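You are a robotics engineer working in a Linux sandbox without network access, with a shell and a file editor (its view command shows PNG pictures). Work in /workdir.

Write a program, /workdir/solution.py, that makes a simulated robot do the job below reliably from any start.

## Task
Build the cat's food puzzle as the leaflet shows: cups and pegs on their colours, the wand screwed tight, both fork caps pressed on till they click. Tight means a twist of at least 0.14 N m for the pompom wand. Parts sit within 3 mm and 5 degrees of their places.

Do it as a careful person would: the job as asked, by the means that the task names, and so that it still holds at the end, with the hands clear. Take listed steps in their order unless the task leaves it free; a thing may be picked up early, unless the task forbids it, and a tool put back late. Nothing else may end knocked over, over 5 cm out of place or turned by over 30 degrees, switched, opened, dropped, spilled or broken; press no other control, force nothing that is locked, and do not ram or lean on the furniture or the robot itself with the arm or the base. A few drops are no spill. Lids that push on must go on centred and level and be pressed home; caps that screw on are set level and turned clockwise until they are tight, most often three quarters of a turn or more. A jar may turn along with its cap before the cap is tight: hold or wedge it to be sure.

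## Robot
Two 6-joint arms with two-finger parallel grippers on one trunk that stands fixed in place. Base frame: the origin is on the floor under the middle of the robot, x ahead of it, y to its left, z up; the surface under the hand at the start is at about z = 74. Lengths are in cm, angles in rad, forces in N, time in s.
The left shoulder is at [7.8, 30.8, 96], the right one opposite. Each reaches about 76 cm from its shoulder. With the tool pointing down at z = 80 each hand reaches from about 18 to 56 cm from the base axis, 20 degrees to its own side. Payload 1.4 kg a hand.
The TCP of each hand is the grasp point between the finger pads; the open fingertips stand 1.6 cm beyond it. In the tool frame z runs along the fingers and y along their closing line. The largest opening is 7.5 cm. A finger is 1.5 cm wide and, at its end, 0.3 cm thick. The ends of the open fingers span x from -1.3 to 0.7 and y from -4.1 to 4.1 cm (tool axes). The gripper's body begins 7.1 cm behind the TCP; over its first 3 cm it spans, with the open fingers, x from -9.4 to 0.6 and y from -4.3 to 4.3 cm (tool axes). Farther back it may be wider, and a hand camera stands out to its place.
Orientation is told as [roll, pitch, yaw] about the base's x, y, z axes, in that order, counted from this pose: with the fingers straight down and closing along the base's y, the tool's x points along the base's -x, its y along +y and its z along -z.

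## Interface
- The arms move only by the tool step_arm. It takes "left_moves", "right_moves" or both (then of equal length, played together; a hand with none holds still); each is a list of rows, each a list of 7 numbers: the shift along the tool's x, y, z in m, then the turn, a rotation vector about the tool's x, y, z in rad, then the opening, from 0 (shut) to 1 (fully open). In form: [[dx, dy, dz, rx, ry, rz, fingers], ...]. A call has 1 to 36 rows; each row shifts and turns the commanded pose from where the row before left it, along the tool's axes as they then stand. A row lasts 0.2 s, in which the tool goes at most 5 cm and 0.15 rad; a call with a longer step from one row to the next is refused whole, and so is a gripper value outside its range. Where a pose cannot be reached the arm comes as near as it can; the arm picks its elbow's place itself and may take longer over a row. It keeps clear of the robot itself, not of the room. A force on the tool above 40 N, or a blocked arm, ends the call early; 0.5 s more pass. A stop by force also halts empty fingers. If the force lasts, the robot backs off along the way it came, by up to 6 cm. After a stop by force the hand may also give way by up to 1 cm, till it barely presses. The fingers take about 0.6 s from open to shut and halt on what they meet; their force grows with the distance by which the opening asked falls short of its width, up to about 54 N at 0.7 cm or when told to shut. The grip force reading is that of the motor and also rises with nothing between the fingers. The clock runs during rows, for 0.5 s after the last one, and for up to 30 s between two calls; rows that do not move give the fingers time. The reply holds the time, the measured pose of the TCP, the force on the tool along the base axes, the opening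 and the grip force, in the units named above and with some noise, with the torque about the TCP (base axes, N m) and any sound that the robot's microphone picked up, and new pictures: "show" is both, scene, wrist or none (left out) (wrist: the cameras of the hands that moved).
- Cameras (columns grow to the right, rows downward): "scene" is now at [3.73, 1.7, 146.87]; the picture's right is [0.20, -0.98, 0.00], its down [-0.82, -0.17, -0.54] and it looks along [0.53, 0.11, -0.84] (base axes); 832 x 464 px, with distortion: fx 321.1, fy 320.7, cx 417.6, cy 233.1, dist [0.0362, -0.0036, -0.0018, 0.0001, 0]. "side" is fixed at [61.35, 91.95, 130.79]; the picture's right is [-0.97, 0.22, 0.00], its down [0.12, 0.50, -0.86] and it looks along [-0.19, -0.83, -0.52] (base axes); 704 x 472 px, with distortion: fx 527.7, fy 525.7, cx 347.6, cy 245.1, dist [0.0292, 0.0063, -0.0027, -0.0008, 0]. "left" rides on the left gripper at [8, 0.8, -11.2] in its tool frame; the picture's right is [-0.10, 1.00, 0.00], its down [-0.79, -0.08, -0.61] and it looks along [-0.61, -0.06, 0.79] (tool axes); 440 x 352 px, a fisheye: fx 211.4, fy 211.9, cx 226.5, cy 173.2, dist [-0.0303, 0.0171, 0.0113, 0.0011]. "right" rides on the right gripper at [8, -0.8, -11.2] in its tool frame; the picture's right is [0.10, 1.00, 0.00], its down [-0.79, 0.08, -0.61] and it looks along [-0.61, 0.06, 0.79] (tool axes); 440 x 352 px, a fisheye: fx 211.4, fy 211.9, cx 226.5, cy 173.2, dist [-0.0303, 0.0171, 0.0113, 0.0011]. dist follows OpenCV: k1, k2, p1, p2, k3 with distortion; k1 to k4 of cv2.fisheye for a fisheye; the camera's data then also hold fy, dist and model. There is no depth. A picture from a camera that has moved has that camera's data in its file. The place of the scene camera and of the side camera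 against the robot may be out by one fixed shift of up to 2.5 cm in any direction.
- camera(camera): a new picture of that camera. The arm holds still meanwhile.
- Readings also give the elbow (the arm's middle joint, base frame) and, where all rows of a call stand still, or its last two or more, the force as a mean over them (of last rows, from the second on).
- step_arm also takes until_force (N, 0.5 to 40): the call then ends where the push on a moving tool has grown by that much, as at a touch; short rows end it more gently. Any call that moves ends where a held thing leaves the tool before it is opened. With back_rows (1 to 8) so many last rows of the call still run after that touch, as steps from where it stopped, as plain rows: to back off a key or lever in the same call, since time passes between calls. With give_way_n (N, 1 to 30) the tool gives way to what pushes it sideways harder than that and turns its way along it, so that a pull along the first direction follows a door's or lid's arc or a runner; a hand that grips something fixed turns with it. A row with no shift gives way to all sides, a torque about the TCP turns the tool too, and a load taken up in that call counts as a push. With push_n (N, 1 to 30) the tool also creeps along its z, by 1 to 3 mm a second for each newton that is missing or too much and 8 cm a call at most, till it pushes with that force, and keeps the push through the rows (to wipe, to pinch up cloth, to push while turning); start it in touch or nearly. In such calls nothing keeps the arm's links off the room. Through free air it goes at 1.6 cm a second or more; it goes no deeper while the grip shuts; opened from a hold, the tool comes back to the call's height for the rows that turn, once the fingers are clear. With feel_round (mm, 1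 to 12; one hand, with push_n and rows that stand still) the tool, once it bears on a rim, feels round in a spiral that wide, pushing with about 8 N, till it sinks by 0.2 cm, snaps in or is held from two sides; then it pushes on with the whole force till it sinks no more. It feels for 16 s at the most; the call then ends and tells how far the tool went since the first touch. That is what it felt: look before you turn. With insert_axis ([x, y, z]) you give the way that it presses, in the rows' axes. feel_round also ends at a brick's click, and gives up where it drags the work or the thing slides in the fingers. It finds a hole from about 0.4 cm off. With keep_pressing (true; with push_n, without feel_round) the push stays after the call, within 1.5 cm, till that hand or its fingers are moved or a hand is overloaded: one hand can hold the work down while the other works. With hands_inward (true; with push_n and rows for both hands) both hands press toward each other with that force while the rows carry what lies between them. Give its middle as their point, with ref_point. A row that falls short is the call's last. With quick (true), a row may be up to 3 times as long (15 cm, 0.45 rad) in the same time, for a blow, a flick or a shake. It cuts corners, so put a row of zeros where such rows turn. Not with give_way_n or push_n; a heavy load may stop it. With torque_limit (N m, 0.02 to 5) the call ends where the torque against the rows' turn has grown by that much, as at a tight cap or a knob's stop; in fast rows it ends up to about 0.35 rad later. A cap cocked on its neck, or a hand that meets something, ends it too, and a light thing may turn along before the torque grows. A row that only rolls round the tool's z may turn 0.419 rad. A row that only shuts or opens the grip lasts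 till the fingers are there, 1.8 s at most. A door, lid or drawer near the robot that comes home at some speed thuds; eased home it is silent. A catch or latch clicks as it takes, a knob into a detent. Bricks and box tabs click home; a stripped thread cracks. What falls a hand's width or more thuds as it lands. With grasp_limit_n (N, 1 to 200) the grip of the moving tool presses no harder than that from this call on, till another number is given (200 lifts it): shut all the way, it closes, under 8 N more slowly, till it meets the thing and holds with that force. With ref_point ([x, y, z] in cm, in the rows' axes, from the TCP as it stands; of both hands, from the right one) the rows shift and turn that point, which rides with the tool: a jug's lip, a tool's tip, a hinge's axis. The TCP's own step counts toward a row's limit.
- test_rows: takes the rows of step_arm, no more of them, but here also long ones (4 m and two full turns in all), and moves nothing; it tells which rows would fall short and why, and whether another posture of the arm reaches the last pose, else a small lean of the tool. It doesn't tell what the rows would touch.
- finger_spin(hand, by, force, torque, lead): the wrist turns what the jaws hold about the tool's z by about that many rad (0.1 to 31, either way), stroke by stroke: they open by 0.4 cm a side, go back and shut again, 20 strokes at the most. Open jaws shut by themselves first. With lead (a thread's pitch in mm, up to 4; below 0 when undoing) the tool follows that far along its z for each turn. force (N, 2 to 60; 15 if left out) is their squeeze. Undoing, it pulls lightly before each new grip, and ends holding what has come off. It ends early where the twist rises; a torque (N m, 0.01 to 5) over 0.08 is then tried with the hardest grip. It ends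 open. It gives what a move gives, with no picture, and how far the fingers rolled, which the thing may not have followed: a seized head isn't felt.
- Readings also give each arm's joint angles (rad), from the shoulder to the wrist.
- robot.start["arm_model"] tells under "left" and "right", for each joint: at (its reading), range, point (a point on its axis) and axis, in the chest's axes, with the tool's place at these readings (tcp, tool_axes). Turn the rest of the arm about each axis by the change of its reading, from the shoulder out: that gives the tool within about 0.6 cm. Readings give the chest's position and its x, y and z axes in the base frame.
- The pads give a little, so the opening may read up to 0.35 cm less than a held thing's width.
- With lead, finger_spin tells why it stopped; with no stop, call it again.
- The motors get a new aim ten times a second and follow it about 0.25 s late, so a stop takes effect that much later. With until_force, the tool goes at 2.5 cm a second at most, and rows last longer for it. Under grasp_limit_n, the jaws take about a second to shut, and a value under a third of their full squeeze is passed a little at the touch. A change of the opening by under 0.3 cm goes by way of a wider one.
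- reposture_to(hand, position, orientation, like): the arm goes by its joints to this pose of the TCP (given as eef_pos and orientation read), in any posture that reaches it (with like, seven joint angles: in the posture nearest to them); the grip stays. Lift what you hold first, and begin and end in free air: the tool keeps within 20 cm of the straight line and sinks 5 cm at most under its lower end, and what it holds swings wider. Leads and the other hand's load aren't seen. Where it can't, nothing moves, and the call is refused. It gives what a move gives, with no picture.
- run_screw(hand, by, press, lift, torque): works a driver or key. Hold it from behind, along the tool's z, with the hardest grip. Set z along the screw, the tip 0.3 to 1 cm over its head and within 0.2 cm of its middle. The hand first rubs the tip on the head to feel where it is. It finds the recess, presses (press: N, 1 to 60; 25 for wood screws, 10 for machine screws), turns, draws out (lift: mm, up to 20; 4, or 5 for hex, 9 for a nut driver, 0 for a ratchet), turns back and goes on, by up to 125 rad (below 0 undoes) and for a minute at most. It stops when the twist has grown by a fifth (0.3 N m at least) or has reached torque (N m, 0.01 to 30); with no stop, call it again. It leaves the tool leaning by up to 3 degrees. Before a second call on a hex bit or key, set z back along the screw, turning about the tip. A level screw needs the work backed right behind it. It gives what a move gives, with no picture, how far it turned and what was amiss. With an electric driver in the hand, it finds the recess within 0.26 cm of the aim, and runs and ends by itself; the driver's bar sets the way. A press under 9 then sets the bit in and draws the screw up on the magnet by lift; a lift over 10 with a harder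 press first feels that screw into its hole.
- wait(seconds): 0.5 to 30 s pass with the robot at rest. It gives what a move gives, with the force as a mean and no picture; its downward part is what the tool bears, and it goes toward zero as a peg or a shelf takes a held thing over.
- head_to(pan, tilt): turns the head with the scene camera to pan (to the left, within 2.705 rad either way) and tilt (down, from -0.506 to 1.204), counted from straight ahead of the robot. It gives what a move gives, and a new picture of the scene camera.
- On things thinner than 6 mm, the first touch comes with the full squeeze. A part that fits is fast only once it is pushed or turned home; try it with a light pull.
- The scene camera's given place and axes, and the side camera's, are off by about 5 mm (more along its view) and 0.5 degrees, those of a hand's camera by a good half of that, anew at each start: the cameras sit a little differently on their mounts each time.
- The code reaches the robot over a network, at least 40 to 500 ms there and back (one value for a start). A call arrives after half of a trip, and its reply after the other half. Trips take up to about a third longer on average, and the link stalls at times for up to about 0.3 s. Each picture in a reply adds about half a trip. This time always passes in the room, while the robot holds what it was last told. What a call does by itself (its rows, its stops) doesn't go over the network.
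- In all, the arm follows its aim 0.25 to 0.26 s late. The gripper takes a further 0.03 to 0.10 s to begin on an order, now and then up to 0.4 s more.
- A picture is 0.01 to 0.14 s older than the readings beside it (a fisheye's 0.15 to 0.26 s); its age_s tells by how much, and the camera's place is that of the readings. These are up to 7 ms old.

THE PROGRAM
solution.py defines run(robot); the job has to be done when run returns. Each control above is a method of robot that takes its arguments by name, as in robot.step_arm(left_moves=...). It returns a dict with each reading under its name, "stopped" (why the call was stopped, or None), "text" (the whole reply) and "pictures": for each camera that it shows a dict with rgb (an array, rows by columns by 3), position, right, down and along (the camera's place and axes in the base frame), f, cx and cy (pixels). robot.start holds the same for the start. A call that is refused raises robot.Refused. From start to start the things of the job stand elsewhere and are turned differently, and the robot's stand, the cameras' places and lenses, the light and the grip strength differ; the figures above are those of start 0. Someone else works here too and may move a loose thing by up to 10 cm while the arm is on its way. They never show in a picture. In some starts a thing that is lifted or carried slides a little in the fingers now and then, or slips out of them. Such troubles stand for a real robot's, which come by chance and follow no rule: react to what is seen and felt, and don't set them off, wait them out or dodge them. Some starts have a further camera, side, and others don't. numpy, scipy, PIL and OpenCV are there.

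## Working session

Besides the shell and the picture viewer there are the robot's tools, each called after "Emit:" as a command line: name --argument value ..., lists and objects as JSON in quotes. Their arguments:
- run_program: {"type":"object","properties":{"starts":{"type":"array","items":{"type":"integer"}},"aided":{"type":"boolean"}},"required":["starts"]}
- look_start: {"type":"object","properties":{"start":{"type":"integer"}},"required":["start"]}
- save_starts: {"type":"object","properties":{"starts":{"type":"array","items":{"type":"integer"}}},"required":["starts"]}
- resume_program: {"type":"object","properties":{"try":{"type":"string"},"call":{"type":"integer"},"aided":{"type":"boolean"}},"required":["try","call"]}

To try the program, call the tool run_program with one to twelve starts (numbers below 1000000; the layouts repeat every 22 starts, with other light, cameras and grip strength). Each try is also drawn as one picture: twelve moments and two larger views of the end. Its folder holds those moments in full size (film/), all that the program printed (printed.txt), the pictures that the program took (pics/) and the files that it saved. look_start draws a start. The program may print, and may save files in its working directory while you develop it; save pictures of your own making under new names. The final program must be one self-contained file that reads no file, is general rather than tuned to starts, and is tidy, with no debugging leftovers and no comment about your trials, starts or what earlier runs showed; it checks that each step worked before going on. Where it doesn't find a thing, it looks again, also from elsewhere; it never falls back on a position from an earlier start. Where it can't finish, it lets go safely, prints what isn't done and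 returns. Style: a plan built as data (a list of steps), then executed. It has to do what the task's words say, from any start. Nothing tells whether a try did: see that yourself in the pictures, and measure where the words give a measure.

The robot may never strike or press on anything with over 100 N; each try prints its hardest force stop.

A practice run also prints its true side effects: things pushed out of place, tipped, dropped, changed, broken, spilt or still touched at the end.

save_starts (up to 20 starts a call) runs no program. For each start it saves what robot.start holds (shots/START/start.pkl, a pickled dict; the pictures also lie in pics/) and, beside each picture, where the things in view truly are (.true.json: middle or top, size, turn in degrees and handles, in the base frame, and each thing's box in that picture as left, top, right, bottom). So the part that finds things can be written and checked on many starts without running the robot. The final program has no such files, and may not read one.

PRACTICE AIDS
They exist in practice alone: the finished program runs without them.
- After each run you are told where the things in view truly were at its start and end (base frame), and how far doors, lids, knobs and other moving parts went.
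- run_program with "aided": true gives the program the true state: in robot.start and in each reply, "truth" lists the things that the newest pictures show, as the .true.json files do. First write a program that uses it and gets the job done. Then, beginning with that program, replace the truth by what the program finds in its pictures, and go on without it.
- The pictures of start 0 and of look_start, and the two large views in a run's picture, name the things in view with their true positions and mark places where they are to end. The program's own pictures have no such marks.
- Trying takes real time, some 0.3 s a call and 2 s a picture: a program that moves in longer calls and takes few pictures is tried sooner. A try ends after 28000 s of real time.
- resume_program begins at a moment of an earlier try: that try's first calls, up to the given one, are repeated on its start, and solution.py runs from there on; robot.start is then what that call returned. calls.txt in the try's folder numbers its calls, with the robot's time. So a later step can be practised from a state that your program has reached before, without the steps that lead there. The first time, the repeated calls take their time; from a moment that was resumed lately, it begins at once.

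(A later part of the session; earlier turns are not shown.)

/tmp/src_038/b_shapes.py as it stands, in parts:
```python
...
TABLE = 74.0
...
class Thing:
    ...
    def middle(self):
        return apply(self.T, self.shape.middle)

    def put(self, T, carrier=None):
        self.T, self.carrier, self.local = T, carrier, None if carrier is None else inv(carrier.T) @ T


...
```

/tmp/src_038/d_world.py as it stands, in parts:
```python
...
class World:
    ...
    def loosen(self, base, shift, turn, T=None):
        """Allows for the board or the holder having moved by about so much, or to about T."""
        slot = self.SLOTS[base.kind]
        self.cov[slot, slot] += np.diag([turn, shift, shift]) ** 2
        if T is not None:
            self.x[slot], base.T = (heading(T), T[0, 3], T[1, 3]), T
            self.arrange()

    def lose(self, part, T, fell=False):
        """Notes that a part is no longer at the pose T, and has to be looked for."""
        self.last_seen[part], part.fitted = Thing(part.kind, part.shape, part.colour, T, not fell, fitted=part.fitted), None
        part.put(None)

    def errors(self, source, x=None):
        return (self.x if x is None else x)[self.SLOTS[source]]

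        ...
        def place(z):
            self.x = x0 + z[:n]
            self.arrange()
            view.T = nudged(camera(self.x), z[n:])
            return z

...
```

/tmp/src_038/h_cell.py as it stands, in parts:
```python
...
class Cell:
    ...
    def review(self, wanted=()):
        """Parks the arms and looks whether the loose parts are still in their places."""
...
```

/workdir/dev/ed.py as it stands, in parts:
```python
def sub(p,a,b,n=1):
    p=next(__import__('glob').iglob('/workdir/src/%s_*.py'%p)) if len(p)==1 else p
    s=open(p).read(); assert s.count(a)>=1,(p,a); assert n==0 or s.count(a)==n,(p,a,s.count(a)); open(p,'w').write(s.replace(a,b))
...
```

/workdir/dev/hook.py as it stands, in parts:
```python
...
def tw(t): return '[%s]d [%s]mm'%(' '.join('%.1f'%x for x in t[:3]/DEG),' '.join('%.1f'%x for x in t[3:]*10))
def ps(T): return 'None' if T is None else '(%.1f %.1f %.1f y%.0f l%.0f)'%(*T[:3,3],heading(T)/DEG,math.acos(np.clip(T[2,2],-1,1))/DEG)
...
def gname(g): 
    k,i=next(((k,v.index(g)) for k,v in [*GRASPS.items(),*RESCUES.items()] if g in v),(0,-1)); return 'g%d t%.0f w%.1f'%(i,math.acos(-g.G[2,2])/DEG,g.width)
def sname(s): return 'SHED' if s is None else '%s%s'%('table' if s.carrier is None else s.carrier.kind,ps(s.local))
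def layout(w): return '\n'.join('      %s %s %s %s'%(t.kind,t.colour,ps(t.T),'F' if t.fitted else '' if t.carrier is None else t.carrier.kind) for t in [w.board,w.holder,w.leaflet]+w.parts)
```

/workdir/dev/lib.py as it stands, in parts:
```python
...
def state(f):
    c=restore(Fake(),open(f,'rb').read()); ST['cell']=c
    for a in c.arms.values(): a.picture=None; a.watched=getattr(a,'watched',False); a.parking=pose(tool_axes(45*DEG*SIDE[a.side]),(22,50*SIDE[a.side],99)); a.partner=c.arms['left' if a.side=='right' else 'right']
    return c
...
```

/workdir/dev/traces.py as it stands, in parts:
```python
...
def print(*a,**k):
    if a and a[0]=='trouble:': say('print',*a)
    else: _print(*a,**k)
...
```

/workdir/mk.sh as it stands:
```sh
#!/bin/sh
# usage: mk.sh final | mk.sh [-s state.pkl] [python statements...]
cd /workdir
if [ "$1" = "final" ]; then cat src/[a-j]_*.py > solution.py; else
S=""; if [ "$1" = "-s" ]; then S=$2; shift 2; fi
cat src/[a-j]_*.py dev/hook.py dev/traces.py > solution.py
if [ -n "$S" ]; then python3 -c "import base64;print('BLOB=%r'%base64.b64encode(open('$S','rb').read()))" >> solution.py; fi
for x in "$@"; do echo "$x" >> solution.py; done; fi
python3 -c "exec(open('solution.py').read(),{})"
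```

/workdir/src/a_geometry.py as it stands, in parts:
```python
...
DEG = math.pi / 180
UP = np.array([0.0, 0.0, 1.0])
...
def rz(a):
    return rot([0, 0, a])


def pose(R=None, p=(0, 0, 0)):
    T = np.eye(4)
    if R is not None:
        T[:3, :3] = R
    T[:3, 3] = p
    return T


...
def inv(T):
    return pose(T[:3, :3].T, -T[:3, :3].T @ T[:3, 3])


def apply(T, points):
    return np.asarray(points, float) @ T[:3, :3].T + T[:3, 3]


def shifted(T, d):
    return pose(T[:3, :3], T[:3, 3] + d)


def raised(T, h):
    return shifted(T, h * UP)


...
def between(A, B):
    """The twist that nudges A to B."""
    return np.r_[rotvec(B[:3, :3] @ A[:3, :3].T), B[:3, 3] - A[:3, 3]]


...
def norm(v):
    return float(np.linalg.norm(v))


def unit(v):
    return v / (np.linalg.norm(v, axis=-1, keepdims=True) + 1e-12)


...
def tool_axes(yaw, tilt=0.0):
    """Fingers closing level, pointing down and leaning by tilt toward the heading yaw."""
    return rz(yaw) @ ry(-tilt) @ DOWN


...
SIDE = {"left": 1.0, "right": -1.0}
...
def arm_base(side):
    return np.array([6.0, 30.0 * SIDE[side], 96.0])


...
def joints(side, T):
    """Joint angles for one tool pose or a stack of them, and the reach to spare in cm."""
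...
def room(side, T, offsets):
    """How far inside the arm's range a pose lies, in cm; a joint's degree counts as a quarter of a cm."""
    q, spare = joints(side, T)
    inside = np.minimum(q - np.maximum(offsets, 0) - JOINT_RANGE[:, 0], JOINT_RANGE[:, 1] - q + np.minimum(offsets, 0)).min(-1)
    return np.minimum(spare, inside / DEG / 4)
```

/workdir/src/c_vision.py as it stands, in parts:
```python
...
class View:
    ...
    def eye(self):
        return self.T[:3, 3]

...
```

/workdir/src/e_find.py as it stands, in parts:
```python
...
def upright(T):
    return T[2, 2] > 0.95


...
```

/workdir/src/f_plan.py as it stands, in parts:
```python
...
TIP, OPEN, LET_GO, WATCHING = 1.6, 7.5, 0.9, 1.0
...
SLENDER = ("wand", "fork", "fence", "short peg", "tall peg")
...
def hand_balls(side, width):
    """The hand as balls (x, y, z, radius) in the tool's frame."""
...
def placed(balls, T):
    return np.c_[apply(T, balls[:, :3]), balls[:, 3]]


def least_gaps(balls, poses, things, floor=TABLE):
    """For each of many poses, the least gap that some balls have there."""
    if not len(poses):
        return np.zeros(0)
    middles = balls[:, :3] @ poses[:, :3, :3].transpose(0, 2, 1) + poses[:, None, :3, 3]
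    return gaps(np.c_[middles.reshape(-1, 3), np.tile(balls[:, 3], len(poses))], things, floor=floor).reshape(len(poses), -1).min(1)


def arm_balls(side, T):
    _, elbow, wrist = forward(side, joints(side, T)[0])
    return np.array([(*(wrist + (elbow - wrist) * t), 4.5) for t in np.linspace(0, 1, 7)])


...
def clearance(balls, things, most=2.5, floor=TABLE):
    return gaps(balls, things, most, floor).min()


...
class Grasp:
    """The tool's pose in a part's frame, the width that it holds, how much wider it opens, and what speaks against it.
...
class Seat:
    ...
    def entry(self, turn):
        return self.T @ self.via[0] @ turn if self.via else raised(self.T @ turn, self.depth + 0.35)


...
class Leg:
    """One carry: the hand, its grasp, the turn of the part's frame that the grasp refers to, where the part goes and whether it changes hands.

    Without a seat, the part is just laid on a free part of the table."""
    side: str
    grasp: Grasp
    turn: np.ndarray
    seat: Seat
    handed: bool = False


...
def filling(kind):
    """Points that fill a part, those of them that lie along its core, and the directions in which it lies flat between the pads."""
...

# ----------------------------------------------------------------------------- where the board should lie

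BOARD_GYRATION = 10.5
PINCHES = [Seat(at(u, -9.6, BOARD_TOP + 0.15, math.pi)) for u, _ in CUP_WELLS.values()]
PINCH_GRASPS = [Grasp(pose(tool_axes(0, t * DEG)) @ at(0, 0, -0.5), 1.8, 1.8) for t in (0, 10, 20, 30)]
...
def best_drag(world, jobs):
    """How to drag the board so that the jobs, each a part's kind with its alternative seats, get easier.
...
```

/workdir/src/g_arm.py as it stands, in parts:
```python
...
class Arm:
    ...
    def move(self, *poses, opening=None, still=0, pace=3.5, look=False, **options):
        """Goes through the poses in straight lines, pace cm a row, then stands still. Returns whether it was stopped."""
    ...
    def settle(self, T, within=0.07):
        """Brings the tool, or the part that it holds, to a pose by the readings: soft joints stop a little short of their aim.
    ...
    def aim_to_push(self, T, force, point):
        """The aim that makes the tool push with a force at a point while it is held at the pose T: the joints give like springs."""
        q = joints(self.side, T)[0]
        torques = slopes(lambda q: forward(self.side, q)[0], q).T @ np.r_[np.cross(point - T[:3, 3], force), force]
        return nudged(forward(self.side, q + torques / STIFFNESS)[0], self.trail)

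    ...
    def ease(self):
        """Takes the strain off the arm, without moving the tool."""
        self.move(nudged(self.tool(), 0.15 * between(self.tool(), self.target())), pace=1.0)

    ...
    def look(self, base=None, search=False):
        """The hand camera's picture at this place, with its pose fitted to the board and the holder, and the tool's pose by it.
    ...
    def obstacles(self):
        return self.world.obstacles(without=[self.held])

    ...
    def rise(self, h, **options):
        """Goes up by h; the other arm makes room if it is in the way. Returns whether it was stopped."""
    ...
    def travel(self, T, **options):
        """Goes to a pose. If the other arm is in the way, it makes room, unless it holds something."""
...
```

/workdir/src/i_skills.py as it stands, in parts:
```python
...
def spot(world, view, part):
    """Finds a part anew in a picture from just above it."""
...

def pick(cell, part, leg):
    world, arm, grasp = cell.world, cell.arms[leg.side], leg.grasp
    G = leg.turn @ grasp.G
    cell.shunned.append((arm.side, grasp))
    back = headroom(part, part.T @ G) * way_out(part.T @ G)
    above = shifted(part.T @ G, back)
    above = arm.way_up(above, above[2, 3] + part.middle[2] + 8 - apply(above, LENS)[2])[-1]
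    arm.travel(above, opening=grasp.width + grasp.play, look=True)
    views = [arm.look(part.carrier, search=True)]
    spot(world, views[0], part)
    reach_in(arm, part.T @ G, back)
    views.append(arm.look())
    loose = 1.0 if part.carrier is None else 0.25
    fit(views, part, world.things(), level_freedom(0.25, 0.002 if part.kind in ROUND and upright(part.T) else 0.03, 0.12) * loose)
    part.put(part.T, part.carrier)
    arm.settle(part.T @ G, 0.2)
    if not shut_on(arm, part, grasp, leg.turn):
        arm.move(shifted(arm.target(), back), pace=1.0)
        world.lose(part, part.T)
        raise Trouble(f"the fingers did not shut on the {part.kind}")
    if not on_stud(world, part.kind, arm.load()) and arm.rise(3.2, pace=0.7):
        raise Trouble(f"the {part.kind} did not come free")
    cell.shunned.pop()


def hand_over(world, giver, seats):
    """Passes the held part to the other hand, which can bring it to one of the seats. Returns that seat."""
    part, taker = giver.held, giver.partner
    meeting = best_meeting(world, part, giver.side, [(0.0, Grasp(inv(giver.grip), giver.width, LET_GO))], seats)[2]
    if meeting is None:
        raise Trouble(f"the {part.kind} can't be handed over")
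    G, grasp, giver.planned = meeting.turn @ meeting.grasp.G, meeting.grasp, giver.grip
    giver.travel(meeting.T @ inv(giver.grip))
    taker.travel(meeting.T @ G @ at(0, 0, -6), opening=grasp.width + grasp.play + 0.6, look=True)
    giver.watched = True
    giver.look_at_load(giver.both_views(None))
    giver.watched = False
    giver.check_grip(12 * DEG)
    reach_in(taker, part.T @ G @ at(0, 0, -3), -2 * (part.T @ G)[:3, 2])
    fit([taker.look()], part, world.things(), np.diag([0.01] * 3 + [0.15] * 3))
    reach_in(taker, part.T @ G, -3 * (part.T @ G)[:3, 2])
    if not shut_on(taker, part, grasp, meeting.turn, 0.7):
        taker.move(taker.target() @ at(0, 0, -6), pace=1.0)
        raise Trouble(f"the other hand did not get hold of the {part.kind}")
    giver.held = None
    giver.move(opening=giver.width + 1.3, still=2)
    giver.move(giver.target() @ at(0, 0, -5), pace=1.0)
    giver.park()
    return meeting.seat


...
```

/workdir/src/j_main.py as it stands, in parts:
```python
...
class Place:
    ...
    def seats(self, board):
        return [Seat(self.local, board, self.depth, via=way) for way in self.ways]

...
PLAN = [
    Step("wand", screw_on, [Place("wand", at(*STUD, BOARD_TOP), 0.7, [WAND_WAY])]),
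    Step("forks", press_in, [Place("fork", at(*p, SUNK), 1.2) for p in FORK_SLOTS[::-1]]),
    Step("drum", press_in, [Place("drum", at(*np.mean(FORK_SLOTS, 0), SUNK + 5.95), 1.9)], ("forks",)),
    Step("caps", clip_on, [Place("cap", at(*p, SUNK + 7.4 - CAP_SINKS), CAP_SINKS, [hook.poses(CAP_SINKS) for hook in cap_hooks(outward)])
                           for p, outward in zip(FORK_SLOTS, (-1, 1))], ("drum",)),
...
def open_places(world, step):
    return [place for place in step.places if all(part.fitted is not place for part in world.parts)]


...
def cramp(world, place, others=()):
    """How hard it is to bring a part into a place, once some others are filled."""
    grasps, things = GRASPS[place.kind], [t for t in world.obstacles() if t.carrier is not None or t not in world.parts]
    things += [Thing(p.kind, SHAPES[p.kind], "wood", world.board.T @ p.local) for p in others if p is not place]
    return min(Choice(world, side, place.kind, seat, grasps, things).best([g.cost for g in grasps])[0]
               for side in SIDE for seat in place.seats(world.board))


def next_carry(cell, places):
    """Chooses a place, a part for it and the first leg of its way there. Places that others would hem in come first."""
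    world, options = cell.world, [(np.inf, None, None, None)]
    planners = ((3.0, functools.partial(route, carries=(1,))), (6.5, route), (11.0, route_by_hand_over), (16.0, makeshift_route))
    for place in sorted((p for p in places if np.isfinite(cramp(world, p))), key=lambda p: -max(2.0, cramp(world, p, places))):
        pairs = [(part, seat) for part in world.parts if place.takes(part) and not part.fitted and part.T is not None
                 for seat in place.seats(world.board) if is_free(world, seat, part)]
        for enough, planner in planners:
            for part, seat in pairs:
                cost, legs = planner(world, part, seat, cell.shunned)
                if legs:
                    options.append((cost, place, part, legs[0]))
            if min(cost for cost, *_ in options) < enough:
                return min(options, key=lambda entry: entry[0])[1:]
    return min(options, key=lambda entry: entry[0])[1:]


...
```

```bash
cd /workdir && cat > /tmp/far.py <<'E'
exec(open('/workdir/dev/lib.py').read())
for f,kind in (('runs/038_start104/st/0267.pkl','cap'),('runs/038_start105/st/0259.pkl','short peg')):
    c=state('/workdir/'+f); w=c.world
    print(layout(w))
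    p=max((p for p in w.parts if p.kind==kind and not p.fitted and p.T is not None),key=lambda p:norm(p.middle-arm_base('left')))
    side='left' if p.middle[1]>0 else 'right'
    print(ps(p.T),side,norm((p.middle-arm_base(side))[:2]),w.errors(side)[:6]/DEG)
    yaw=math.atan2(*(p.middle-arm_base(side))[1::-1]); ahead=rz(yaw)[:,0]
    for roll in (0,20,40,60,75,90,110):
      for width in (0.0,3.0):
       for ztip in (0.5,1.5,3.0):
        best=(-99,)
        for sr in (1,-1):
          for t in range(40,90,1):
            for aside in (-20,-10,0,10,20):
              R=tool_axes(yaw+aside*DEG,t*DEG)@rz(sr*roll*DEG)
              T=pose(R,np.r_[p.middle[:2],TABLE+ztip]-R[:,2]*TIP)
              if clearance(placed(hand_balls(side,width),T)[10:],[],5)<0.1: continue
              r=float(room(side,T,w.errors(side)[:6])); sp=joints(side,T)[1]
              best=max(best,(round(r,2),round(float(sp),2),t,sr,aside))
        print(roll,width,ztip,best)
E
python3 /tmp/far.py
```

```text
      board wood (44.4 5.3 74.0 y-14 l0) 
      holder dark (43.0 -22.7 74.0 y-109 l0) 
      leaflet paper (70.6 4.6 74.0 y-1 l0) 
      wand fork (46.0 5.1 76.4 y-74 l0) F
      fork fork (43.1 10.7 75.2 y166 l0) F
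      fork fork (32.4 13.3 75.2 y-14 l0) F
      fence teal (41.3 -12.1 74.4 y-109 l0) holder
      fence teal (40.0 -15.9 74.4 y-109 l0) holder
      fence teal (38.7 -19.6 74.4 y-109 l0) holder
      tall peg orange (49.4 -14.8 74.4 y-109 l0) holder
      tall peg orange (46.4 -23.5 74.4 y-109 l0) holder
      tall peg orange (52.9 -18.4 74.4 y-109 l0) holder
      drum purple (37.7 12.0 81.2 y166 l0) F
      cup red (44.6 30.9 74.0 y-1 l0) 
      cup yellow (32.5 25.6 74.0 y-5 l0) 
      cup blue (46.5 63.8 74.0 y0 l0) 
      lid white (43.4 40.0 74.0 y4 l0) 
      lid white (34.8 42.7 74.0 y-3 l0) 
      lid white (45.5 56.0 74.0 y9 l0) 
      cap black (71.6 57.0 74.0 y-14 l0) 
      cap black (32.4 13.3 81.8 y166 l0) F
      short peg green (66.4 -12.1 74.0 y-5 l0) 
      short peg green (43.8 -37.4 74.8 y72 l90) 
(71.6 57.0 74.0 y-14 l0) left 70.92828649603703 [-0.3   0.34  0.68  3.38  0.86 -0.16]
0 0.0 0.5 (-4.11, -3.04, 43, 1, 0)
0 0.0 1.5 (1.71, 1.71, 57, 1, 0)
0 0.0 3.0 (3.16, 3.16, 62, 1, 0)
0 3.0 0.5 (-4.11, -3.04, 43, 1, 0)
0 3.0 1.5 (1.71, 1.71, 57, 1, 0)
0 3.0 3.0 (3.16, 3.16, 62, 1, 0)
20 0.0 0.5 (-4.11, -3.91, 40, 1, -10)
20 0.0 1.5 (2.15, 2.15, 58, 1, -10)
20 0.0 3.0 (3.76, 3.76, 64, 1, -10)
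20 3.0 0.5 (-99,)
20 3.0 1.5 (2.15, 2.15, 58, 1, -10)
20 3.0 3.0 (3.76, 3.76, 64, 1, -10)
40 0.0 0.5 (-4.11, -2.36, 42, 1, -10)
40 0.0 1.5 (4.09, 4.09, 64, 1, -10)
40 0.0 3.0 (5.18, 5.18, 69, 1, -10)
40 3.0 0.5 (-99,)
40 3.0 1.5 (3.46, 3.46, 61, 1, -10)
40 3.0 3.0 (5.18, 5.18, 69, 1, -10)
60 0.0 0.5 (1.52, 1.52, 51, 1, -10)
60 0.0 1.5 (5.5, 5.5, 71, 1, -10)
60 0.0 3.0 (6.23, 6.23, 79, 1, -10)
60 3.0 0.5 (-99,)
60 3.0 1.5 (1.29, 1.29, 50, 1, -10)
60 3.0 3.0 (6.23, 6.23, 79, 1, -10)
75 0.0 0.5 (4.5, 4.5, 62, 1, -10)
75 0.0 1.5 (5.53, 5.53, 69, 1, -10)
75 0.0 3.0 (6.22, 6.22, 78, 1, -10)
75 3.0 0.5 (-99,)
75 3.0 1.5 (1.73, 1.73, 49, 1, -20)
75 3.0 3.0 (6.22, 6.22, 78, 1, -10)
90 0.0 0.5 (4.85, 4.85, 62, 1, -10)
90 0.0 1.5 (5.69, 5.69, 69, 1, -10)
90 0.0 3.0 (6.22, 6.22, 75, 1, -10)
90 3.0 0.5 (-99,)
90 3.0 1.5 (3.16, 3.16, 52, 1, -10)
90 3.0 3.0 (6.22, 6.22, 75, 1, -10)
110 0.0 0.5 (2.04, 2.04, 47, 1, 0)
110 0.0 1.5 (2.67, 2.86, 50, 1, 0)
110 0.0 3.0 (3.85, 3.85, 62, 1, 10)
110 3.0 0.5 (-99,)
110 3.0 1.5 (2.67, 2.86, 50, 1, 0)
110 3.0 3.0 (3.73, 3.73, 61, 1, 10)
      board wood (42.2 10.8 74.0 y-175 l0) 
      holder dark (40.4 -23.7 74.0 y-93 l0) 
      leaflet paper (71.6 13.0 74.0 y1 l0) 
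      wand fork (40.6 10.5 76.4 y-45 l0) F
      fork fork (45.2 6.0 75.2 y5 l0) F
      fork fork (56.1 6.9 75.2 y5 l0) F
      fence teal (35.9 -13.9 74.4 y-93 l0) holder
      fence teal (35.7 -17.9 74.4 y-93 l0) holder
      fence teal (35.5 -21.9 74.4 y-93 l0) holder
      tall peg orange (44.4 -14.4 74.4 y-93 l0) holder
      tall peg orange (43.9 -23.6 74.4 y-93 l0) holder
      tall peg orange (48.8 -16.9 74.4 y-93 l0) holder
      drum purple (50.6 6.5 81.2 y5 l21) F
      cup red (34.6 26.6 74.0 y-2 l0) 
      cup yellow (41.3 50.9 74.0 y-3 l0) 
      cup blue (41.3 26.8 74.0 y-6 l0) 
      lid white (53.3 36.9 74.0 y-16 l0) 
      lid white (51.2 48.3 74.0 y-2 l0) 
      lid white (60.1 29.3 74.0 y0 l0) 
      cap black (56.1 6.9 81.8 y-175 l0) F
      cap black (45.2 6.0 81.8 y-175 l0) F
      short peg green (77.7 -11.3 74.0 y0 l0) 
      short peg green (35.5 6.6 75.2 y75 l0) F
(77.7 -11.3 74.0 y0 l0) right 74.13840145130031 [ 0.38  0.28 -0.28  0.5   0.76  2.  ]
0 0.0 0.5 (-6.25, -6.25, 43, 1, 0)
0 0.0 1.5 (-3.94, -1.49, 57, 1, 0)
0 0.0 3.0 (-3.94, -0.04, 62, 1, 0)
0 3.0 0.5 (-6.25, -6.25, 43, 1, 0)
0 3.0 1.5 (-3.94, -1.49, 57, 1, 0)
0 3.0 3.0 (-3.94, -0.04, 62, 1, 0)
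20 0.0 0.5 (-7.12, -7.12, 40, 1, -10)
20 0.0 1.5 (-3.94, -1.05, 58, -1, 10)
20 0.0 3.0 (0.28, 0.56, 64, -1, 10)
20 3.0 0.5 (-99,)
20 3.0 1.5 (-3.94, -1.05, 58, -1, 10)
20 3.0 3.0 (0.28, 0.56, 64, -1, 10)
40 0.0 0.5 (-5.57, -5.57, 42, 1, -10)
40 0.0 1.5 (0.91, 0.91, 64, -1, 10)
40 0.0 3.0 (2.0, 2.0, 69, -1, 10)
40 3.0 0.5 (-99,)
40 3.0 1.5 (-1.02, 0.27, 61, 1, -10)
40 3.0 3.0 (2.0, 2.0, 69, -1, 10)
60 0.0 0.5 (-3.94, -1.68, 51, 1, -10)
60 0.0 1.5 (2.36, 2.36, 71, -1, 10)
60 0.0 3.0 (3.12, 3.12, 79, -1, 10)
60 3.0 0.5 (-99,)
60 3.0 1.5 (-3.94, -1.92, 50, 1, -10)
60 3.0 3.0 (3.12, 3.12, 79, -1, 10)
75 0.0 0.5 (1.34, 1.34, 62, 1, -10)
75 0.0 1.5 (2.39, 2.39, 69, 1, -10)
75 0.0 3.0 (3.13, 3.13, 78, 1, -10)
75 3.0 0.5 (-99,)
75 3.0 1.5 (-3.94, -1.48, 49, 1, -20)
75 3.0 3.0 (3.13, 3.13, 78, 1, -10)
90 0.0 0.5 (1.7, 1.7, 62, 1, -10)
90 0.0 1.5 (2.58, 2.58, 69, 1, -10)
90 0.0 3.0 (3.12, 3.12, 76, 1, -10)
90 3.0 0.5 (-99,)
90 3.0 1.5 (-3.94, -0.04, 52, 1, -10)
90 3.0 3.0 (3.12, 3.12, 76, 1, -10)
110 0.0 0.5 (-3.94, -0.54, 47, 1, -10)
110 0.0 1.5 (0.69, 0.92, 53, 1, -10)
110 0.0 3.0 (1.97, 1.97, 62, 1, 0)
110 3.0 0.5 (-99,)
110 3.0 1.5 (0.66, 0.71, 52, 1, -10)
110 3.0 3.0 (1.85, 1.85, 61, 1, 0)
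```

```bash
cd /workdir && cat dev/ed.py && python3 - <<'E'
exec(open('/workdir/dev/ed.py').read())
sub('f','''    Without a seat, the part is just laid on a free part of the table."""''','''    Without a seat, the part is just laid on a free part of the table. With a grasp of no width, it is raked nearer."""''')
sub('f','''

# ----------------------------------------------------------------------------- where the board should lie
''','''

def raking(tool):
    """The shift by which a hand at this pose rakes a part toward itself."""
    return -7.0 * unit(tool[:3, 2] * (1, 1, 0))


def raking_route(world, part, goal, shunned):
    """How to lay the backs of the shut fingers on the far edge of a part, to draw it nearer over the table: the cost and the leg."""
    things, points, best = world.obstacles(without=[part]), apply(part.T, filling(part.kind)[0]), (np.inf, [])
    side = min(SIDE, key=lambda s: norm(part.middle - arm_base(s)))
    hand, reach = hand_balls(side, 0.0), part.middle - arm_base(side)
    for aside, tilt, roll in itertools.product((0, -10, 10, -30, 30), (30, 40, 48, 54, 60, 66), (-90, -70, 70, 90)):
        yaw = math.atan2(reach[1], reach[0]) + aside * DEG
        R, local = tool_axes(yaw, tilt * DEG) @ rz(roll * DEG), (points - part.middle) @ rz(yaw)
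        tip = part.middle + (local[abs(local[:, 1]) < 0.7, 0].max() + 0.7) * rz(yaw)[:, 0]
        tools = np.array([pose(R, np.r_[tip[:2], z] - TIP * R[:, 2]) for z in np.arange(points[:, 2].max() + 1.5, TABLE, -0.1)])
        tool = tools[np.argmax(least_gaps(hand[hand[:, 2] > -3], tools, [part], 0) < 0)]
        spare = min(room(side, T, world.errors(side)[:6]) for T in (tool, raised(tool, 4), shifted(tool, raking(tool))))
        way = [np.r_[t * raking(tool), 0] for t in np.linspace(0, 1, 5)]
        gap = clearance(np.vstack([np.r_[placed(hand, tool), arm_balls(side, tool)] + d for d in way]), things)
        free = clearance(np.vstack([np.c_[points[::20], np.zeros(len(points[::20]))] + d for d in way[1:]]), things, floor=0)
        if spare > 0.5 and gap > 0.2 and free > 0:
            cost = tilt / 60 + 2 * math.exp(-spare) + math.exp(-gap / 0.3) + math.exp(-free)
            best = min(best, (cost, [Leg(side, Grasp(inv(part.T) @ tool, 0.0, 0.0), np.eye(4), None)]), key=lambda entry: entry[0])
    fee = 11.0 if norm(reach[:2]) > 60 and not (part.kind in SLENDER and upright(part.T)) else 18.0
    return fee + best[0] + 2 * sum(not grasp.width for _, grasp in shunned), best[1]


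# ----------------------------------------------------------------------------- where the board should lie
''')
sub('i','''def hand_over(world, giver, seats):''','''def rake(cell, part, leg):
    """Draws a part nearer under the light pressure of the shut fingers."""
    world, arm = cell.world, cell.arms[leg.side]
    cell.shunned.append((arm.side, leg.grasp))
    arm.travel(raised(part.T @ leg.grasp.G, 4), opening=0, look=True)
    spot(world, arm.look(search=True), part)
    tool = part.T @ leg.grasp.G
    arm.settle(raised(tool, 2.5), 0.2)
    arm.settle(raised(tool, 0.8), 0.2)
    way = [shifted(tool, t * raking(tool)) for t in np.linspace(0, 1, 5)]
    arm.move(*[arm.aim_to_push(T, -2.5 * UP, apply(T, (0, 0, TIP))) for T in way], pace=0.5)
    arm.ease()
    world.lose(part, shifted(part.T, raking(tool)))
    arm.rise(7)


def hand_over(world, giver, seats):''')
sub('j','''    planners = ((3.0, functools.partial(route, carries=(1,))), (6.5, route), (11.0, route_by_hand_over), (16.0, makeshift_route))''',
'''    planners = ((3.0, functools.partial(route, carries=(1,))), (6.5, route), (11.0, route_by_hand_over), (11.0, raking_route), (16.0, makeshift_route))''')
sub('j','''    pick(cell, part, leg)
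    if leg.seat is None:
''','''    if not leg.grasp.width:
        rake(cell, part, leg)
        return cell.review([part.kind])
    pick(cell, part, leg)
    if leg.seat is None:
''')
E
cat >> /tmp/x <<'E'
E
cat > /tmp/far2.py <<'E'
exec(open('/workdir/dev/lib.py').read())
for f,kind,st in (('runs/038_start104/st/0267.pkl','cap',3),('runs/038_start105/st/0259.pkl','short peg',4)):
    c=state('/workdir/'+f); w=c.world
    p=max((p for p in w.parts if p.kind==kind and not p.fitted and p.T is not None),key=lambda p:norm(p.middle-arm_base('left')))
    t0=time.time(); cost,legs=raking_route(w,p,None,[]); print(cost,time.time()-t0)
    if legs:
        T=p.T@legs[0].grasp.G; s=legs[0].side
        print(s,'tip',apply(T,(0,0,TIP)),'mid',p.middle,'tilt',math.acos(-T[2,2])/DEG,'room',room(s,T,w.errors(s)[:6]),joints(s,T)[0],clearance(placed(hand_balls(s,0.0),T),w.obstacles([p])))
    t0=time.time(); place,part,leg=next_carry(c,open_places(w,PLAN[st])); print(time.time()-t0,part and part.kind,leg and (leg.side,leg.grasp.width))
    if kind=='cap':
        p.put(shifted(p.T,raking(T)*0.8)); place,part,leg=next_carry(c,open_places(w,PLAN[st])); print(part and part.kind,leg and (leg.side,gname(leg.grasp),sname(leg.seat)))
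E
python3 /tmp/far2.py; cat /tmp/fake18.txt; grep -a -E '!!!!|END|###|Trace' runs/f_start18/say.txt; tail -2 runs/f_start18/say.txt | cut -c1-150
```

```text
def sub(p,a,b,n=1):
    p=next(__import__('glob').iglob('/workdir/src/%s_*.py'%p)) if len(p)==1 else p
    s=open(p).read(); assert s.count(a)>=1,(p,a); assert n==0 or s.count(a)==n,(p,a,s.count(a)); open(p,'w').write(s.replace(a,b))
def span(p,a,b,new):
    p=next(__import__('glob').iglob('/workdir/src/%s_*.py'%p)) if len(p)==1 else p
    s=open(p).read(); i=s.index(a); j=len(s) if b is None else s.index(b,i+1); open(p,'w').write(s[:i]+new+s[j:])
12.209270382901783 2.0061120986938477
left tip [73.47 57.39 75.5 ] mid [71.6  56.98 74.75] tilt 59.99999999999999 room 2.8777192273763106 [-0.36  1.4   0.91 -0.21  1.45 -1.64] 1.2667999021153378
7.607336521148682 cap ('left', 0.0)
cap ('left', 'g9 t55 w4.2', 'board(-2.6 5.0 7.8 y0 l0)')
19.661343856576984 3.8109023571014404
right tip [ 79.19 -11.18  78.4 ] mid [ 77.74 -11.3   76.25] tilt 66.0 room 1.4291632648036696 [ 0.23  1.48  0.71 -0.2   1.7   1.63] 2.5
12.574044227600098 short peg ('right', np.float64(2.3))
 154  295s       ### HIT -0.42 drum left
 155  296s       ### HIT -1.39 drum left
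 156  300s      ### HIT -1.07 drum left
 278  504s    = sits_home True [-0.3 -0.6 0.1]d [0.0 -0.1 0.2]mm
 278  504s   let_go 
```

```bash
cd /workdir && ./mk.sh -s runs/038_start104/st/0267.pkl 'ONLY=["caps"]' 'CAP=900' 'VERBOSE=True' && sed -n 265,269p runs/038_start104/calls.txt | cut -c1-150
```

```text
265 739.9 s step_arm
266 741.5 s step_arm
267 742.5 s step_arm
268 752.6 s step_arm
269 758.9 s step_arm
```

Emit:
resume_program --try "038_start104" --call 267

```text
start 104: the program ran to its end; ended at 1023 s after 72 calls; force stops 0; side effects: none; picture: runs/040_start104/film.png
truly, at the start (base frame, cm): puzzle board middle [51.8, 6.9, 75.6], turned 5.0 degrees; treat cup middle [46.3, 31.0, 75.5], turned 101.0 degrees; cup lid middle [45.0, 40.0, 75.5], turned 52.0 degrees; treat cup middle [34.2, 25.9, 75.5], turned 127.0 degrees; cup lid middle [47.2, 56.0, 75.5], turned 99.0 degrees; treat cup middle [48.4, 64.0, 75.5], turned -105.0 degrees; cup lid middle [36.4, 42.8, 75.5], turned 123.0 degrees; wavy fence middle [43.0, -12.4, 76.6], turned -109.0 degrees; wavy fence middle [41.7, -16.2, 76.6], turned -109.0 degrees; wavy fence middle [40.4, -19.9, 76.6], turned -109.0 degrees; tall peg middle [54.5, -18.8, 77.9], turned -109.0 degrees; tall peg middle [51.0, -15.2, 77.9], turned -109.0 degrees; tall peg middle [48.0, -23.9, 77.9], turned -109.0 degrees; short peg middle [68.0, -12.4, 76.2], turned -71.0 degrees; short peg middle [44.5, -39.5, 74.8], turned -19.0 degrees; drum fork middle [38.7, -24.7, 78.1], turned -109.0 degrees
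truly, at the end (base frame, cm): puzzle board middle [46.1, 5.0, 75.6], turned -14.0 degrees; treat cup middle [46.3, 31.0, 75.5], turned 101.0 degrees; cup lid middle [45.0, 40.0, 75.5], turned 52.0 degrees; treat cup middle [34.2, 25.9, 75.5], turned 127.0 degrees; cup lid middle [47.2, 56.0, 75.5], turned 99.0 degrees; treat cup middle [48.4, 64.0, 75.5], turned -105.0 degrees; cup lid middle [36.4, 42.8, 75.5], turned 123.0 degrees; wavy fence middle [43.0, -12.4, 76.6], turned -109.0 degrees; wavy fence middle [41.7, -16.2, 76.6], turned -109.0 degrees; wavy fence middle [40.4, -19.9, 76.6], turned -109.0 degrees; tall peg middle [54.5, -18.8, 77.9], turned -109.0 degrees; tall peg middle [51.0, -15.2, 77.9], turned -109.0 degrees; tall peg middle [48.0, -23.9, 77.9], turned -109.0 degrees; short peg middle [68.0, -12.4, 76.2], turned -71.0 degrees; short peg middle [44.5, -39.5, 74.8], turned -19.0 degrees; drum fork middle [44.8, 10.5, 78.9], turned 166.0 degrees
not done: pegs, fences, cups, lids
```

```bash
cd /workdir; W=200 ./lf 040_start104 267 340 | head -90
```

```text
 267 carry_out ======== caps
 267 = next_carry black cap at (71.6 57.0 74.0 y-14 l0) left g-1 t60 w0.0 -> SHED 
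 269 mv lag [-2.75 -0.59 -1.9 ] F [-1.6 -0.9 1.4] Tq [0.01 0.01 0.0] w 0.0 38.8 
 269 = look l good 0 bias [-0.0 -0.0 -0.0]d [0.0 0.0 0.0]mm
 269 = spot 0.92 moved [0.0 0.0 -1.0]d [-1.9 6.5 -0.9]mm
 270 mv lag [-1.39 0.57 -2.61] F [1.1 0.2 -0.4] Tq [-0.01 0.03 0.0] w 0.0 38.7 
 271 mv lag [-1.08 0.17 -2.09] F [-2.1 -0.8 1.0] Tq [0.03 0.04 -0.05] w 0.0 38.1 
 272 dn lag [-8.38 -2.96 -14.55] F [2.2 0.2 2.4] Tq [0.04 -0.01 -0.03] w 0.0 38.6 
 273 mv lag [-1.84 -0.44 -3.27] F [-0.9 -0.5 0.6] Tq [-0.03 -0.02 0.04] w 0.0 37.8 
 274 mv lag [-0.25 -0.89 0.36] F [1.2 0.1 -2.1] Tq [0.02 -0.01 0.01] w 0.0 38.6 
 275 mv lag [1.36 0.55 -0.92] F [-0.4 0.4 -1.0] Tq [-0.01 -0.02 0.02] w 1.04 0.0 
 276 mv lag [-1.95 0.35 -0.76] F [-1.0 0.0 0.6] Tq [0.01 -0.01 -0.01] w 0.0 38.6 
 277 search cap
 277 examine [64.4 55.4 75.2]
 278 mv lag [-1.9 0.15 -0.5 ] F [1.0 0.0 -0.2] Tq [-0.01 -0.02 0.01] w 1.0 0.0 
 278 = look l good 0 bias [0.0 0.0 -0.0]d [-0.0 0.0 0.0]mm
 279 mv lag [-1.02 0.49 0.64] F [1.1 1.1 0.0] Tq [0.01 0.0 0.01] w 1.0 0.1 
 279 = look l good 14 bias [-0.0 -0.0 -0.0]d [0.1 -0.2 0.2]mm
 279 = find_fallen cpu 10
 280 mv lag [-0.94 0.28 0.35] F [0.6 -0.4 -1.3] Tq [0.02 -0.03 -0.01] w 1.0 0.1 
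 280 = look l good 13 bias [-0.0 -0.0 -0.0]d [0.1 -0.1 0.2]mm
 281 mv lag [-0.84 0.29 0.34] F [1.9 0.2 -0.8] Tq [0.0 0.01 0.03] w 1.0 0.1 
 281 = look l good 13 bias [-0.0 -0.0 -0.0]d [0.1 -0.1 0.1]mm
 281 = find_mouth (65.4 57.0 74.0 y-28 l0)
 281 = examine 0.88 (65.4 57.0 74.0 y-28 l0)
 281 = search (65.4 57.0 74.0 y-28 l0)
 281 = find_missing 
 281 = next_carry black cap at (65.4 57.0 74.0 y-28 l0) left g23 t50 w1.6 -> table(60.0 39.0 74.0 y0 l0) 
 281 pick cap
 282 mv lag [-1.6 -0.81 -2.67] F [-1.5 -0.6 0.1] Tq [0.01 -0.02 -0.01] w 3.99 0.1 
 282 = look l good 0 bias [0.0 0.0 -0.0]d [0.0 0.0 0.0]mm
 282 = spot 0.93 moved [-0.0 0.0 -0.7]d [-0.4 -1.6 0.3]mm
 283 mv lag [-1.29 -0.24 -1.78] F [-1.4 -0.4 1.4] Tq [-0.01 0.07 0.01] w 3.99 0.0 
 284 mv lag [-0.58 -0.19 -1.41] F [0.5 -0.3 0.2] Tq [-0.01 0.02 0.0] w 3.99 0.1 
 284 = reach_in miss [0.1 -0.2 0.1]d [-0.7 -0.1 -0.4]mm
 285 mv lag [-0.46 -0.08 -1.12] F [0.0 -0.2 -0.1] Tq [-0.03 0.01 0.0] w 3.99 0.0 
 285 = look l good 0 bias [0.0 0.0 0.0]d [0.0 0.0 0.0]mm
 286 mv lag [-0.36 -0.38 -1.23] F [0.1 0.0 0.8] Tq [0.04 0.01 -0.03] w 1.54 50.2 
 287 mv lag [-0.25 0.39 0.5 ] F [0.6 0.1 0.1] Tq [0.0 -0.02 0.0] w 1.53 49.9 
 287 picked lag [-0.25 0.39 0.5 ] F [0.6 0.1 0.1] Tq [0.0 -0.02 0.0] w 1.53 49.9 
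 287 set_down tilt 50 view -0.06 -1.00 room 12.0 gap 0.2
 288 mv lag [-0.92 1.07 -2.59] F [0.8 0.5 -0.1] Tq [0.0 -0.01 0.04] w 1.53 49.9 
 289 mv lag [-0.92 1.07 -2.59] F [-0.1 -0.2 -0.2] Tq [0.01 0.03 -0.02] w 1.53 49.9 
 289 = look l good 31 bias [0.1 0.1 0.1]d [-0.4 0.7 -0.9]mm
 289 = look_at_load 15/15 moved [-0.1 -0.1 0.1]d [0.3 -0.2 0.6]mm
 290 mv lag [-0.94 1.78 -2.67] F [-0.6 0.1 0.9] Tq [0.01 -0.02 0.01] w 1.53 50.1 
 290 = hover [0.1 -0.0 0.1]d [-0.6 -0.3 3.5]mm
 291 mv lag [-3.39 0.17 -4.36] F [0.1 -0.5 1.6] Tq [-0.01 -0.01 0.0] w 1.53 50.2 
 291 bear [0.5 0.2 0.2]d [0.1 2.1 -2.5]mm lag [-3.39 0.17 -4.36] F [0.1 -0.5 1.6] Tq [-0.01 -0.01 0.0] w 1.53 50.2 
 291 let_go 
 292 mv lag [-0.86 0.7 -1.95] F [0.1 -0.2 0.4] Tq [0.04 0.06 -0.01] w 1.53 49.7 
 293 mv lag [-0.83 0.8 -1.76] F [0.0 0.7 -0.5] Tq [-0.04 -0.01 -0.03] w 2.55 0.1 
 294 mv lag [-1.29 1.02 -0.14] F [-0.1 -0.1 -0.6] Tq [-0.01 0.0 0.03] w 2.55 0.1 
 294 = look l good 34 bias [0.1 0.1 0.1]d [-0.3 0.6 -0.9]mm
 294 = still_there True 0.87 off [0.6 -0.2 -1.4]d [1.8 -1.2 -1.4]mm
 294 = next_carry black cap at (59.9 39.0 74.0 y-120 l0) left g5 t30 w4.2 -> board(-2.6 5.0 7.8 y0 l0) 
 294 pick cap
 295 mv lag [-2.24 1.21 -3.06] F [-0.3 -0.9 -0.8] Tq [0.0 0.01 0.01] w 5.42 0.0 
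 295 = look l good 0 bias [0.0 -0.0 0.0]d [0.0 0.0 0.0]mm
 295 = spot 0.92 moved [0.0 0.0 -2.7]d [6.3 -2.9 -2.3]mm
 296 mv lag [-1.33 0.88 -3.48] F [-1.9 -0.1 0.5] Tq [0.01 -0.05 0.01] w 5.42 0.1 
 297 mv lag [-1.34 0.5 -3.55] F [0.4 0.2 0.7] Tq [0.0 0.0 -0.03] w 5.42 0.0 
 297 = reach_in miss [0.1 0.1 -0.1]d [0.0 0.4 0.1]mm
 298 mv lag [-1.34 0.5 -3.55] F [-0.2 -1.3 0.3] Tq [0.01 0.02 0.04] w 5.42 0.0 
 298 = look l good 0 bias [-0.0 0.0 0.0]d [0.0 0.0 0.0]mm
 299 mv lag [-1.43 0.68 -2.53] F [-0.1 0.2 1.0] Tq [-0.04 0.02 -0.01] w 4.11 50.2 
 300 mv lag [-0.21 0.55 -0.25] F [0.7 1.5 -0.9] Tq [0.0 -0.01 0.02] w 4.11 49.9 
 300 picked lag [-0.21 0.55 -0.25] F [0.7 1.5 -0.9] Tq [0.0 -0.01 0.02] w 4.11 49.9 
 300 clip_on tilt 30 view 0.92 -0.06 room 15.4 gap 0.2
 300 hook_in pull [-1. -1.]
 301 mv lag [-0.74 0.87 -4.79] F [-1.2 0.8 -0.3] Tq [0.0 -0.02 0.01] w 4.11 50.1 
 302 mv lag [4.48 2.07 1.37] F [-1.7 -1.4 0.1] Tq [-0.02 -0.01 0.03] w 1.04 0.1 
 302 = ask_to_watch far 23 along 0.76 cpu 0.9
 302 = look r good 373 bias [0.1 -0.1 0.1]d [-0.5 1.4 0.1]mm
 303 mv lag [-1.03 0.46 -4.79] F [-0.2 -0.7 0.4] Tq [0.0 -0.01 0.01] w 4.11 49.5 
 303 = look l good 397 bias [0.0 0.0 -0.1]d [-0.7 0.0 0.3]mm
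 303 = look_at_load 43/44 21/22 moved [-0.0 0.1 0.1]d [-0.7 0.1 0.5]mm
 304 mv lag [-1.17 0.8 -4.71] F [-0.4 0.1 0.4] Tq [0.01 0.01 0.0] w 4.11 49.9 
 305 mv lag [4.4 1.97 1.39] F [-0.3 -0.9 1.4] Tq [-0.01 0.01 -0.02] w 1.04 0.1 
 305 = look r good 371 bias [0.1 -0.1 0.1]d [-0.3 1.1 0.1]mm
 306 mv lag [-0.94 0.43 -4.23] F [-0.3 0.1 -0.1] Tq [0.02 0.0 0.01] w 4.11 49.7 
 306 = look l good 389 bias [0.0 0.0 -0.1]d [-0.5 -0.3 0.2]mm
 306 = look_at_load 33/44 16/19 moved [0.2 0.7 -0.3]d [0.1 0.0 0.0]mm
 306 = hover [-6.8 11.7 -0.1]d [4.5 4.0 13.7]mm
 307 mv lag [-1.71 1.22 -3.77] F [1.8 -0.9 0.9] Tq [0.03 0.01 -0.04] w 4.11 49.9 
 307 bear [-6.6 11.6 -0.1]d [2.1 4.2 6.8]mm lag [-1.71 1.22 -3.77] F [1.8 -0.9 0.9] Tq [0.03 0.01 -0.04] w 4.11 49.9 
 308 mv lag [-9.18 -1.87 -5.63] F [2.0 1.1 3.6] Tq [0.08 0.0 -0.02] w 4.11 49.7 
 308 bear [-6.2 11.8 -0.5]d [-3.1 -1.1 6.5]mm lag [-9.18 -1.87 -5.63] F [2.0 1.1 3.6] Tq [0.08 0.0 -0.02] w 4.11 49.7 
 309 mv lag [-11.52 -2.03 -7.67] F [1.6 2.3 9.3] Tq [0.18 0.04 0.0] w 4.11 49.3 
 309 bear [-6.3 11.3 -0.8]d [-4.8 -2.4 5.3]mm lag [-11.52 -2.03 -7.67] F [1.6 2.3 9.3] Tq [0.18 0.04 0.0] w 4.11 49.3 
```

View /workdir/runs/040_start104/film.png

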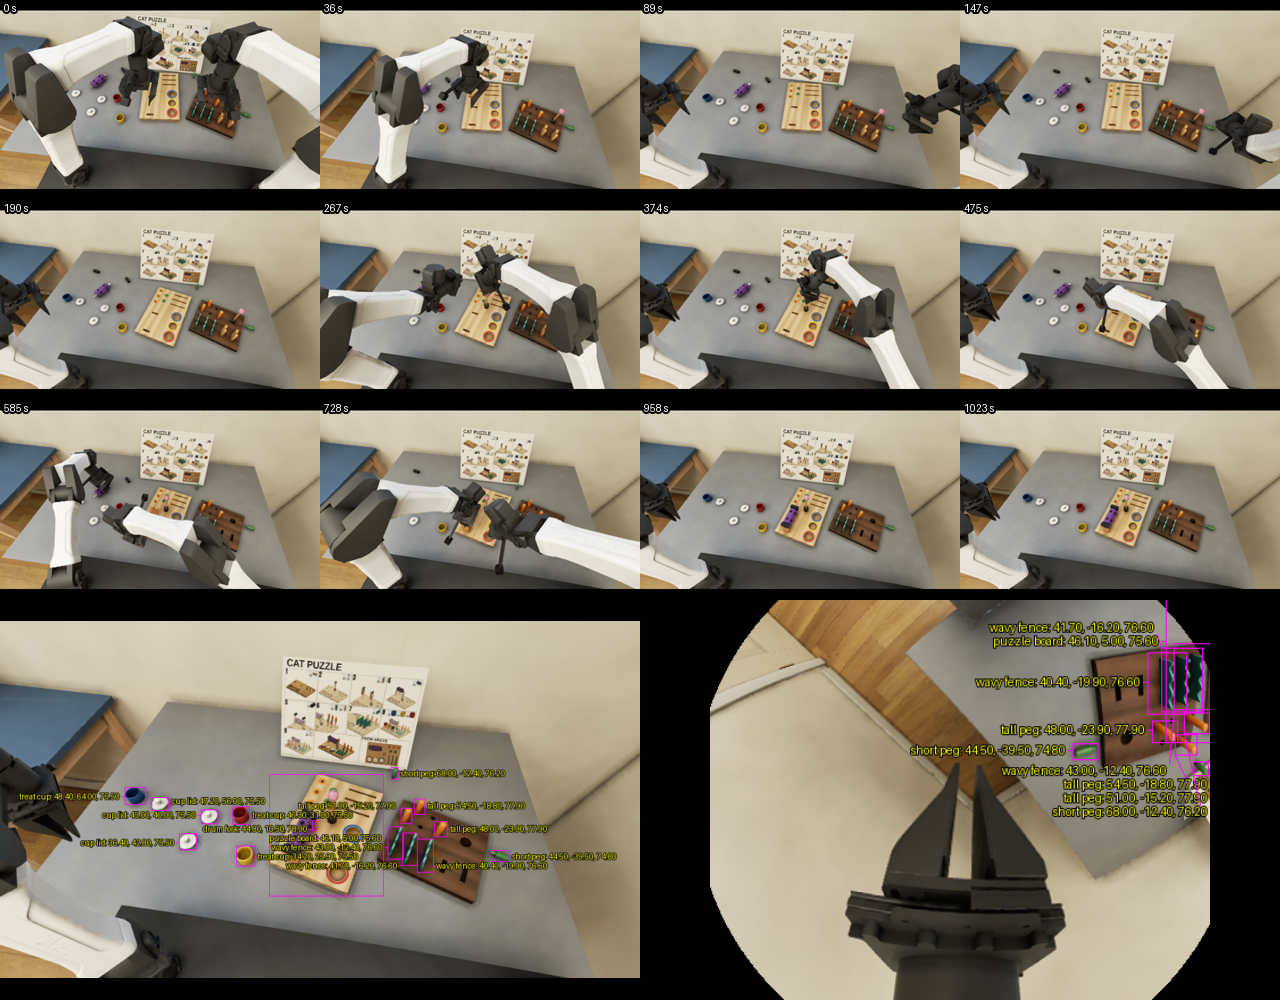

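```bash
cd /workdir && grep -a -E 'snap|click|!!!!|END' runs/040_start104/say.txt | cut -c1-200; cat /tmp/fake18.txt; grep -a -E '!!!!|END|###|Trace|best_drag' runs/f_start18/say.txt | cut -c1-200; tail -2 runs/f_start18/say.txt | cut -c1-150
cat > /tmp/s90.py <<'E'
exec(open('/workdir/dev/lib.py').read())
c=state('/workdir/runs/038_start90/st/0296.pkl'); w=c.world
print([ (s.name,[round(float(cramp(w,p)),1) for p in open_places(w,s)]) for s in PLAN])
jobs=[(place.kind, place.seats(w.board)) for step in PLAN for place in open_places(w, step) if place.kind != "lid"]
t0=time.time(); d=best_drag(w,jobs); print(time.time()-t0, d and (d[0],tw(between(d[2][0],d[2][-1]))))
if d:
    w.loosen(w.board,0,0,d[2][-1]); print([ (s.name,[round(float(cramp(w,p)),1) for p in open_places(w,s)]) for s in PLAN])
E
python3 /tmp/s90.py
```

```text
 311  884s       ~ step_arm heard: snap
 325  944s  recover !!!! Trouble: not every part is in its place
 336 1009s  recover !!!! Trouble: not every part is in its place
 339 1023s  END cpu 66 wall 678
not done: cups, lids
18 truly off: [('cup', '(30.3 25.7 74.0 y-1 l0)'), ('lid', '(35.7 15.8 74.0 y-1 l0)'), ('lid', '(64.0 47.9 74.0 y3 l0)'), ('lid', '(60.6 60.3 74.0 y0 l0)')]
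   0    0s  = best_drag stay
 154  295s       ### HIT -0.42 drum left
 155  296s       ### HIT -1.39 drum left
 156  300s      ### HIT -1.07 drum left
 467  869s   recover !!!! Trouble: no way to get at a part for the cups
 471  885s   recover !!!! Trouble: no way to get at a part for the cups
 478  918s  recover !!!! Trouble: not every part is in its place
 480  923s   recover !!!! Trouble: no way to get at a part for the cups
 481  923s   recover !!!! Trouble: no way to get at a part for the cups
 488  955s  recover !!!! Trouble: not every part is in its place
 490  961s  END cpu 400 wall 400
      short peg green (51.3 14.5 75.2 y81 l0) F
      short peg green (51.2 18.9 75.2 y21 l0) F
[('wand', []), ('forks', []), ('drum', []), ('caps', [inf, 3.6]), ('pegs', [0.8, 0.6, 0.8, 0.4, 0.5]), ('fences', [1.0, 0.7, 0.8]), ('cups', [0.7, 0.8, 1.0]), ('lids', [0.1, 0.1, 0.2])]
10.379262208938599 ('left', '[0.0 0.0 -2.6]d [-12.7 12.8 0.0]mm')
[('wand', []), ('forks', []), ('drum', []), ('caps', [inf, 3.3]), ('pegs', [0.7, 0.6, 0.5, 0.3, 0.4]), ('fences', [0.9, 0.6, 0.7]), ('cups', [0.7, 0.7, 1.1]), ('lids', [0.1, 0.1, 0.2])]
```

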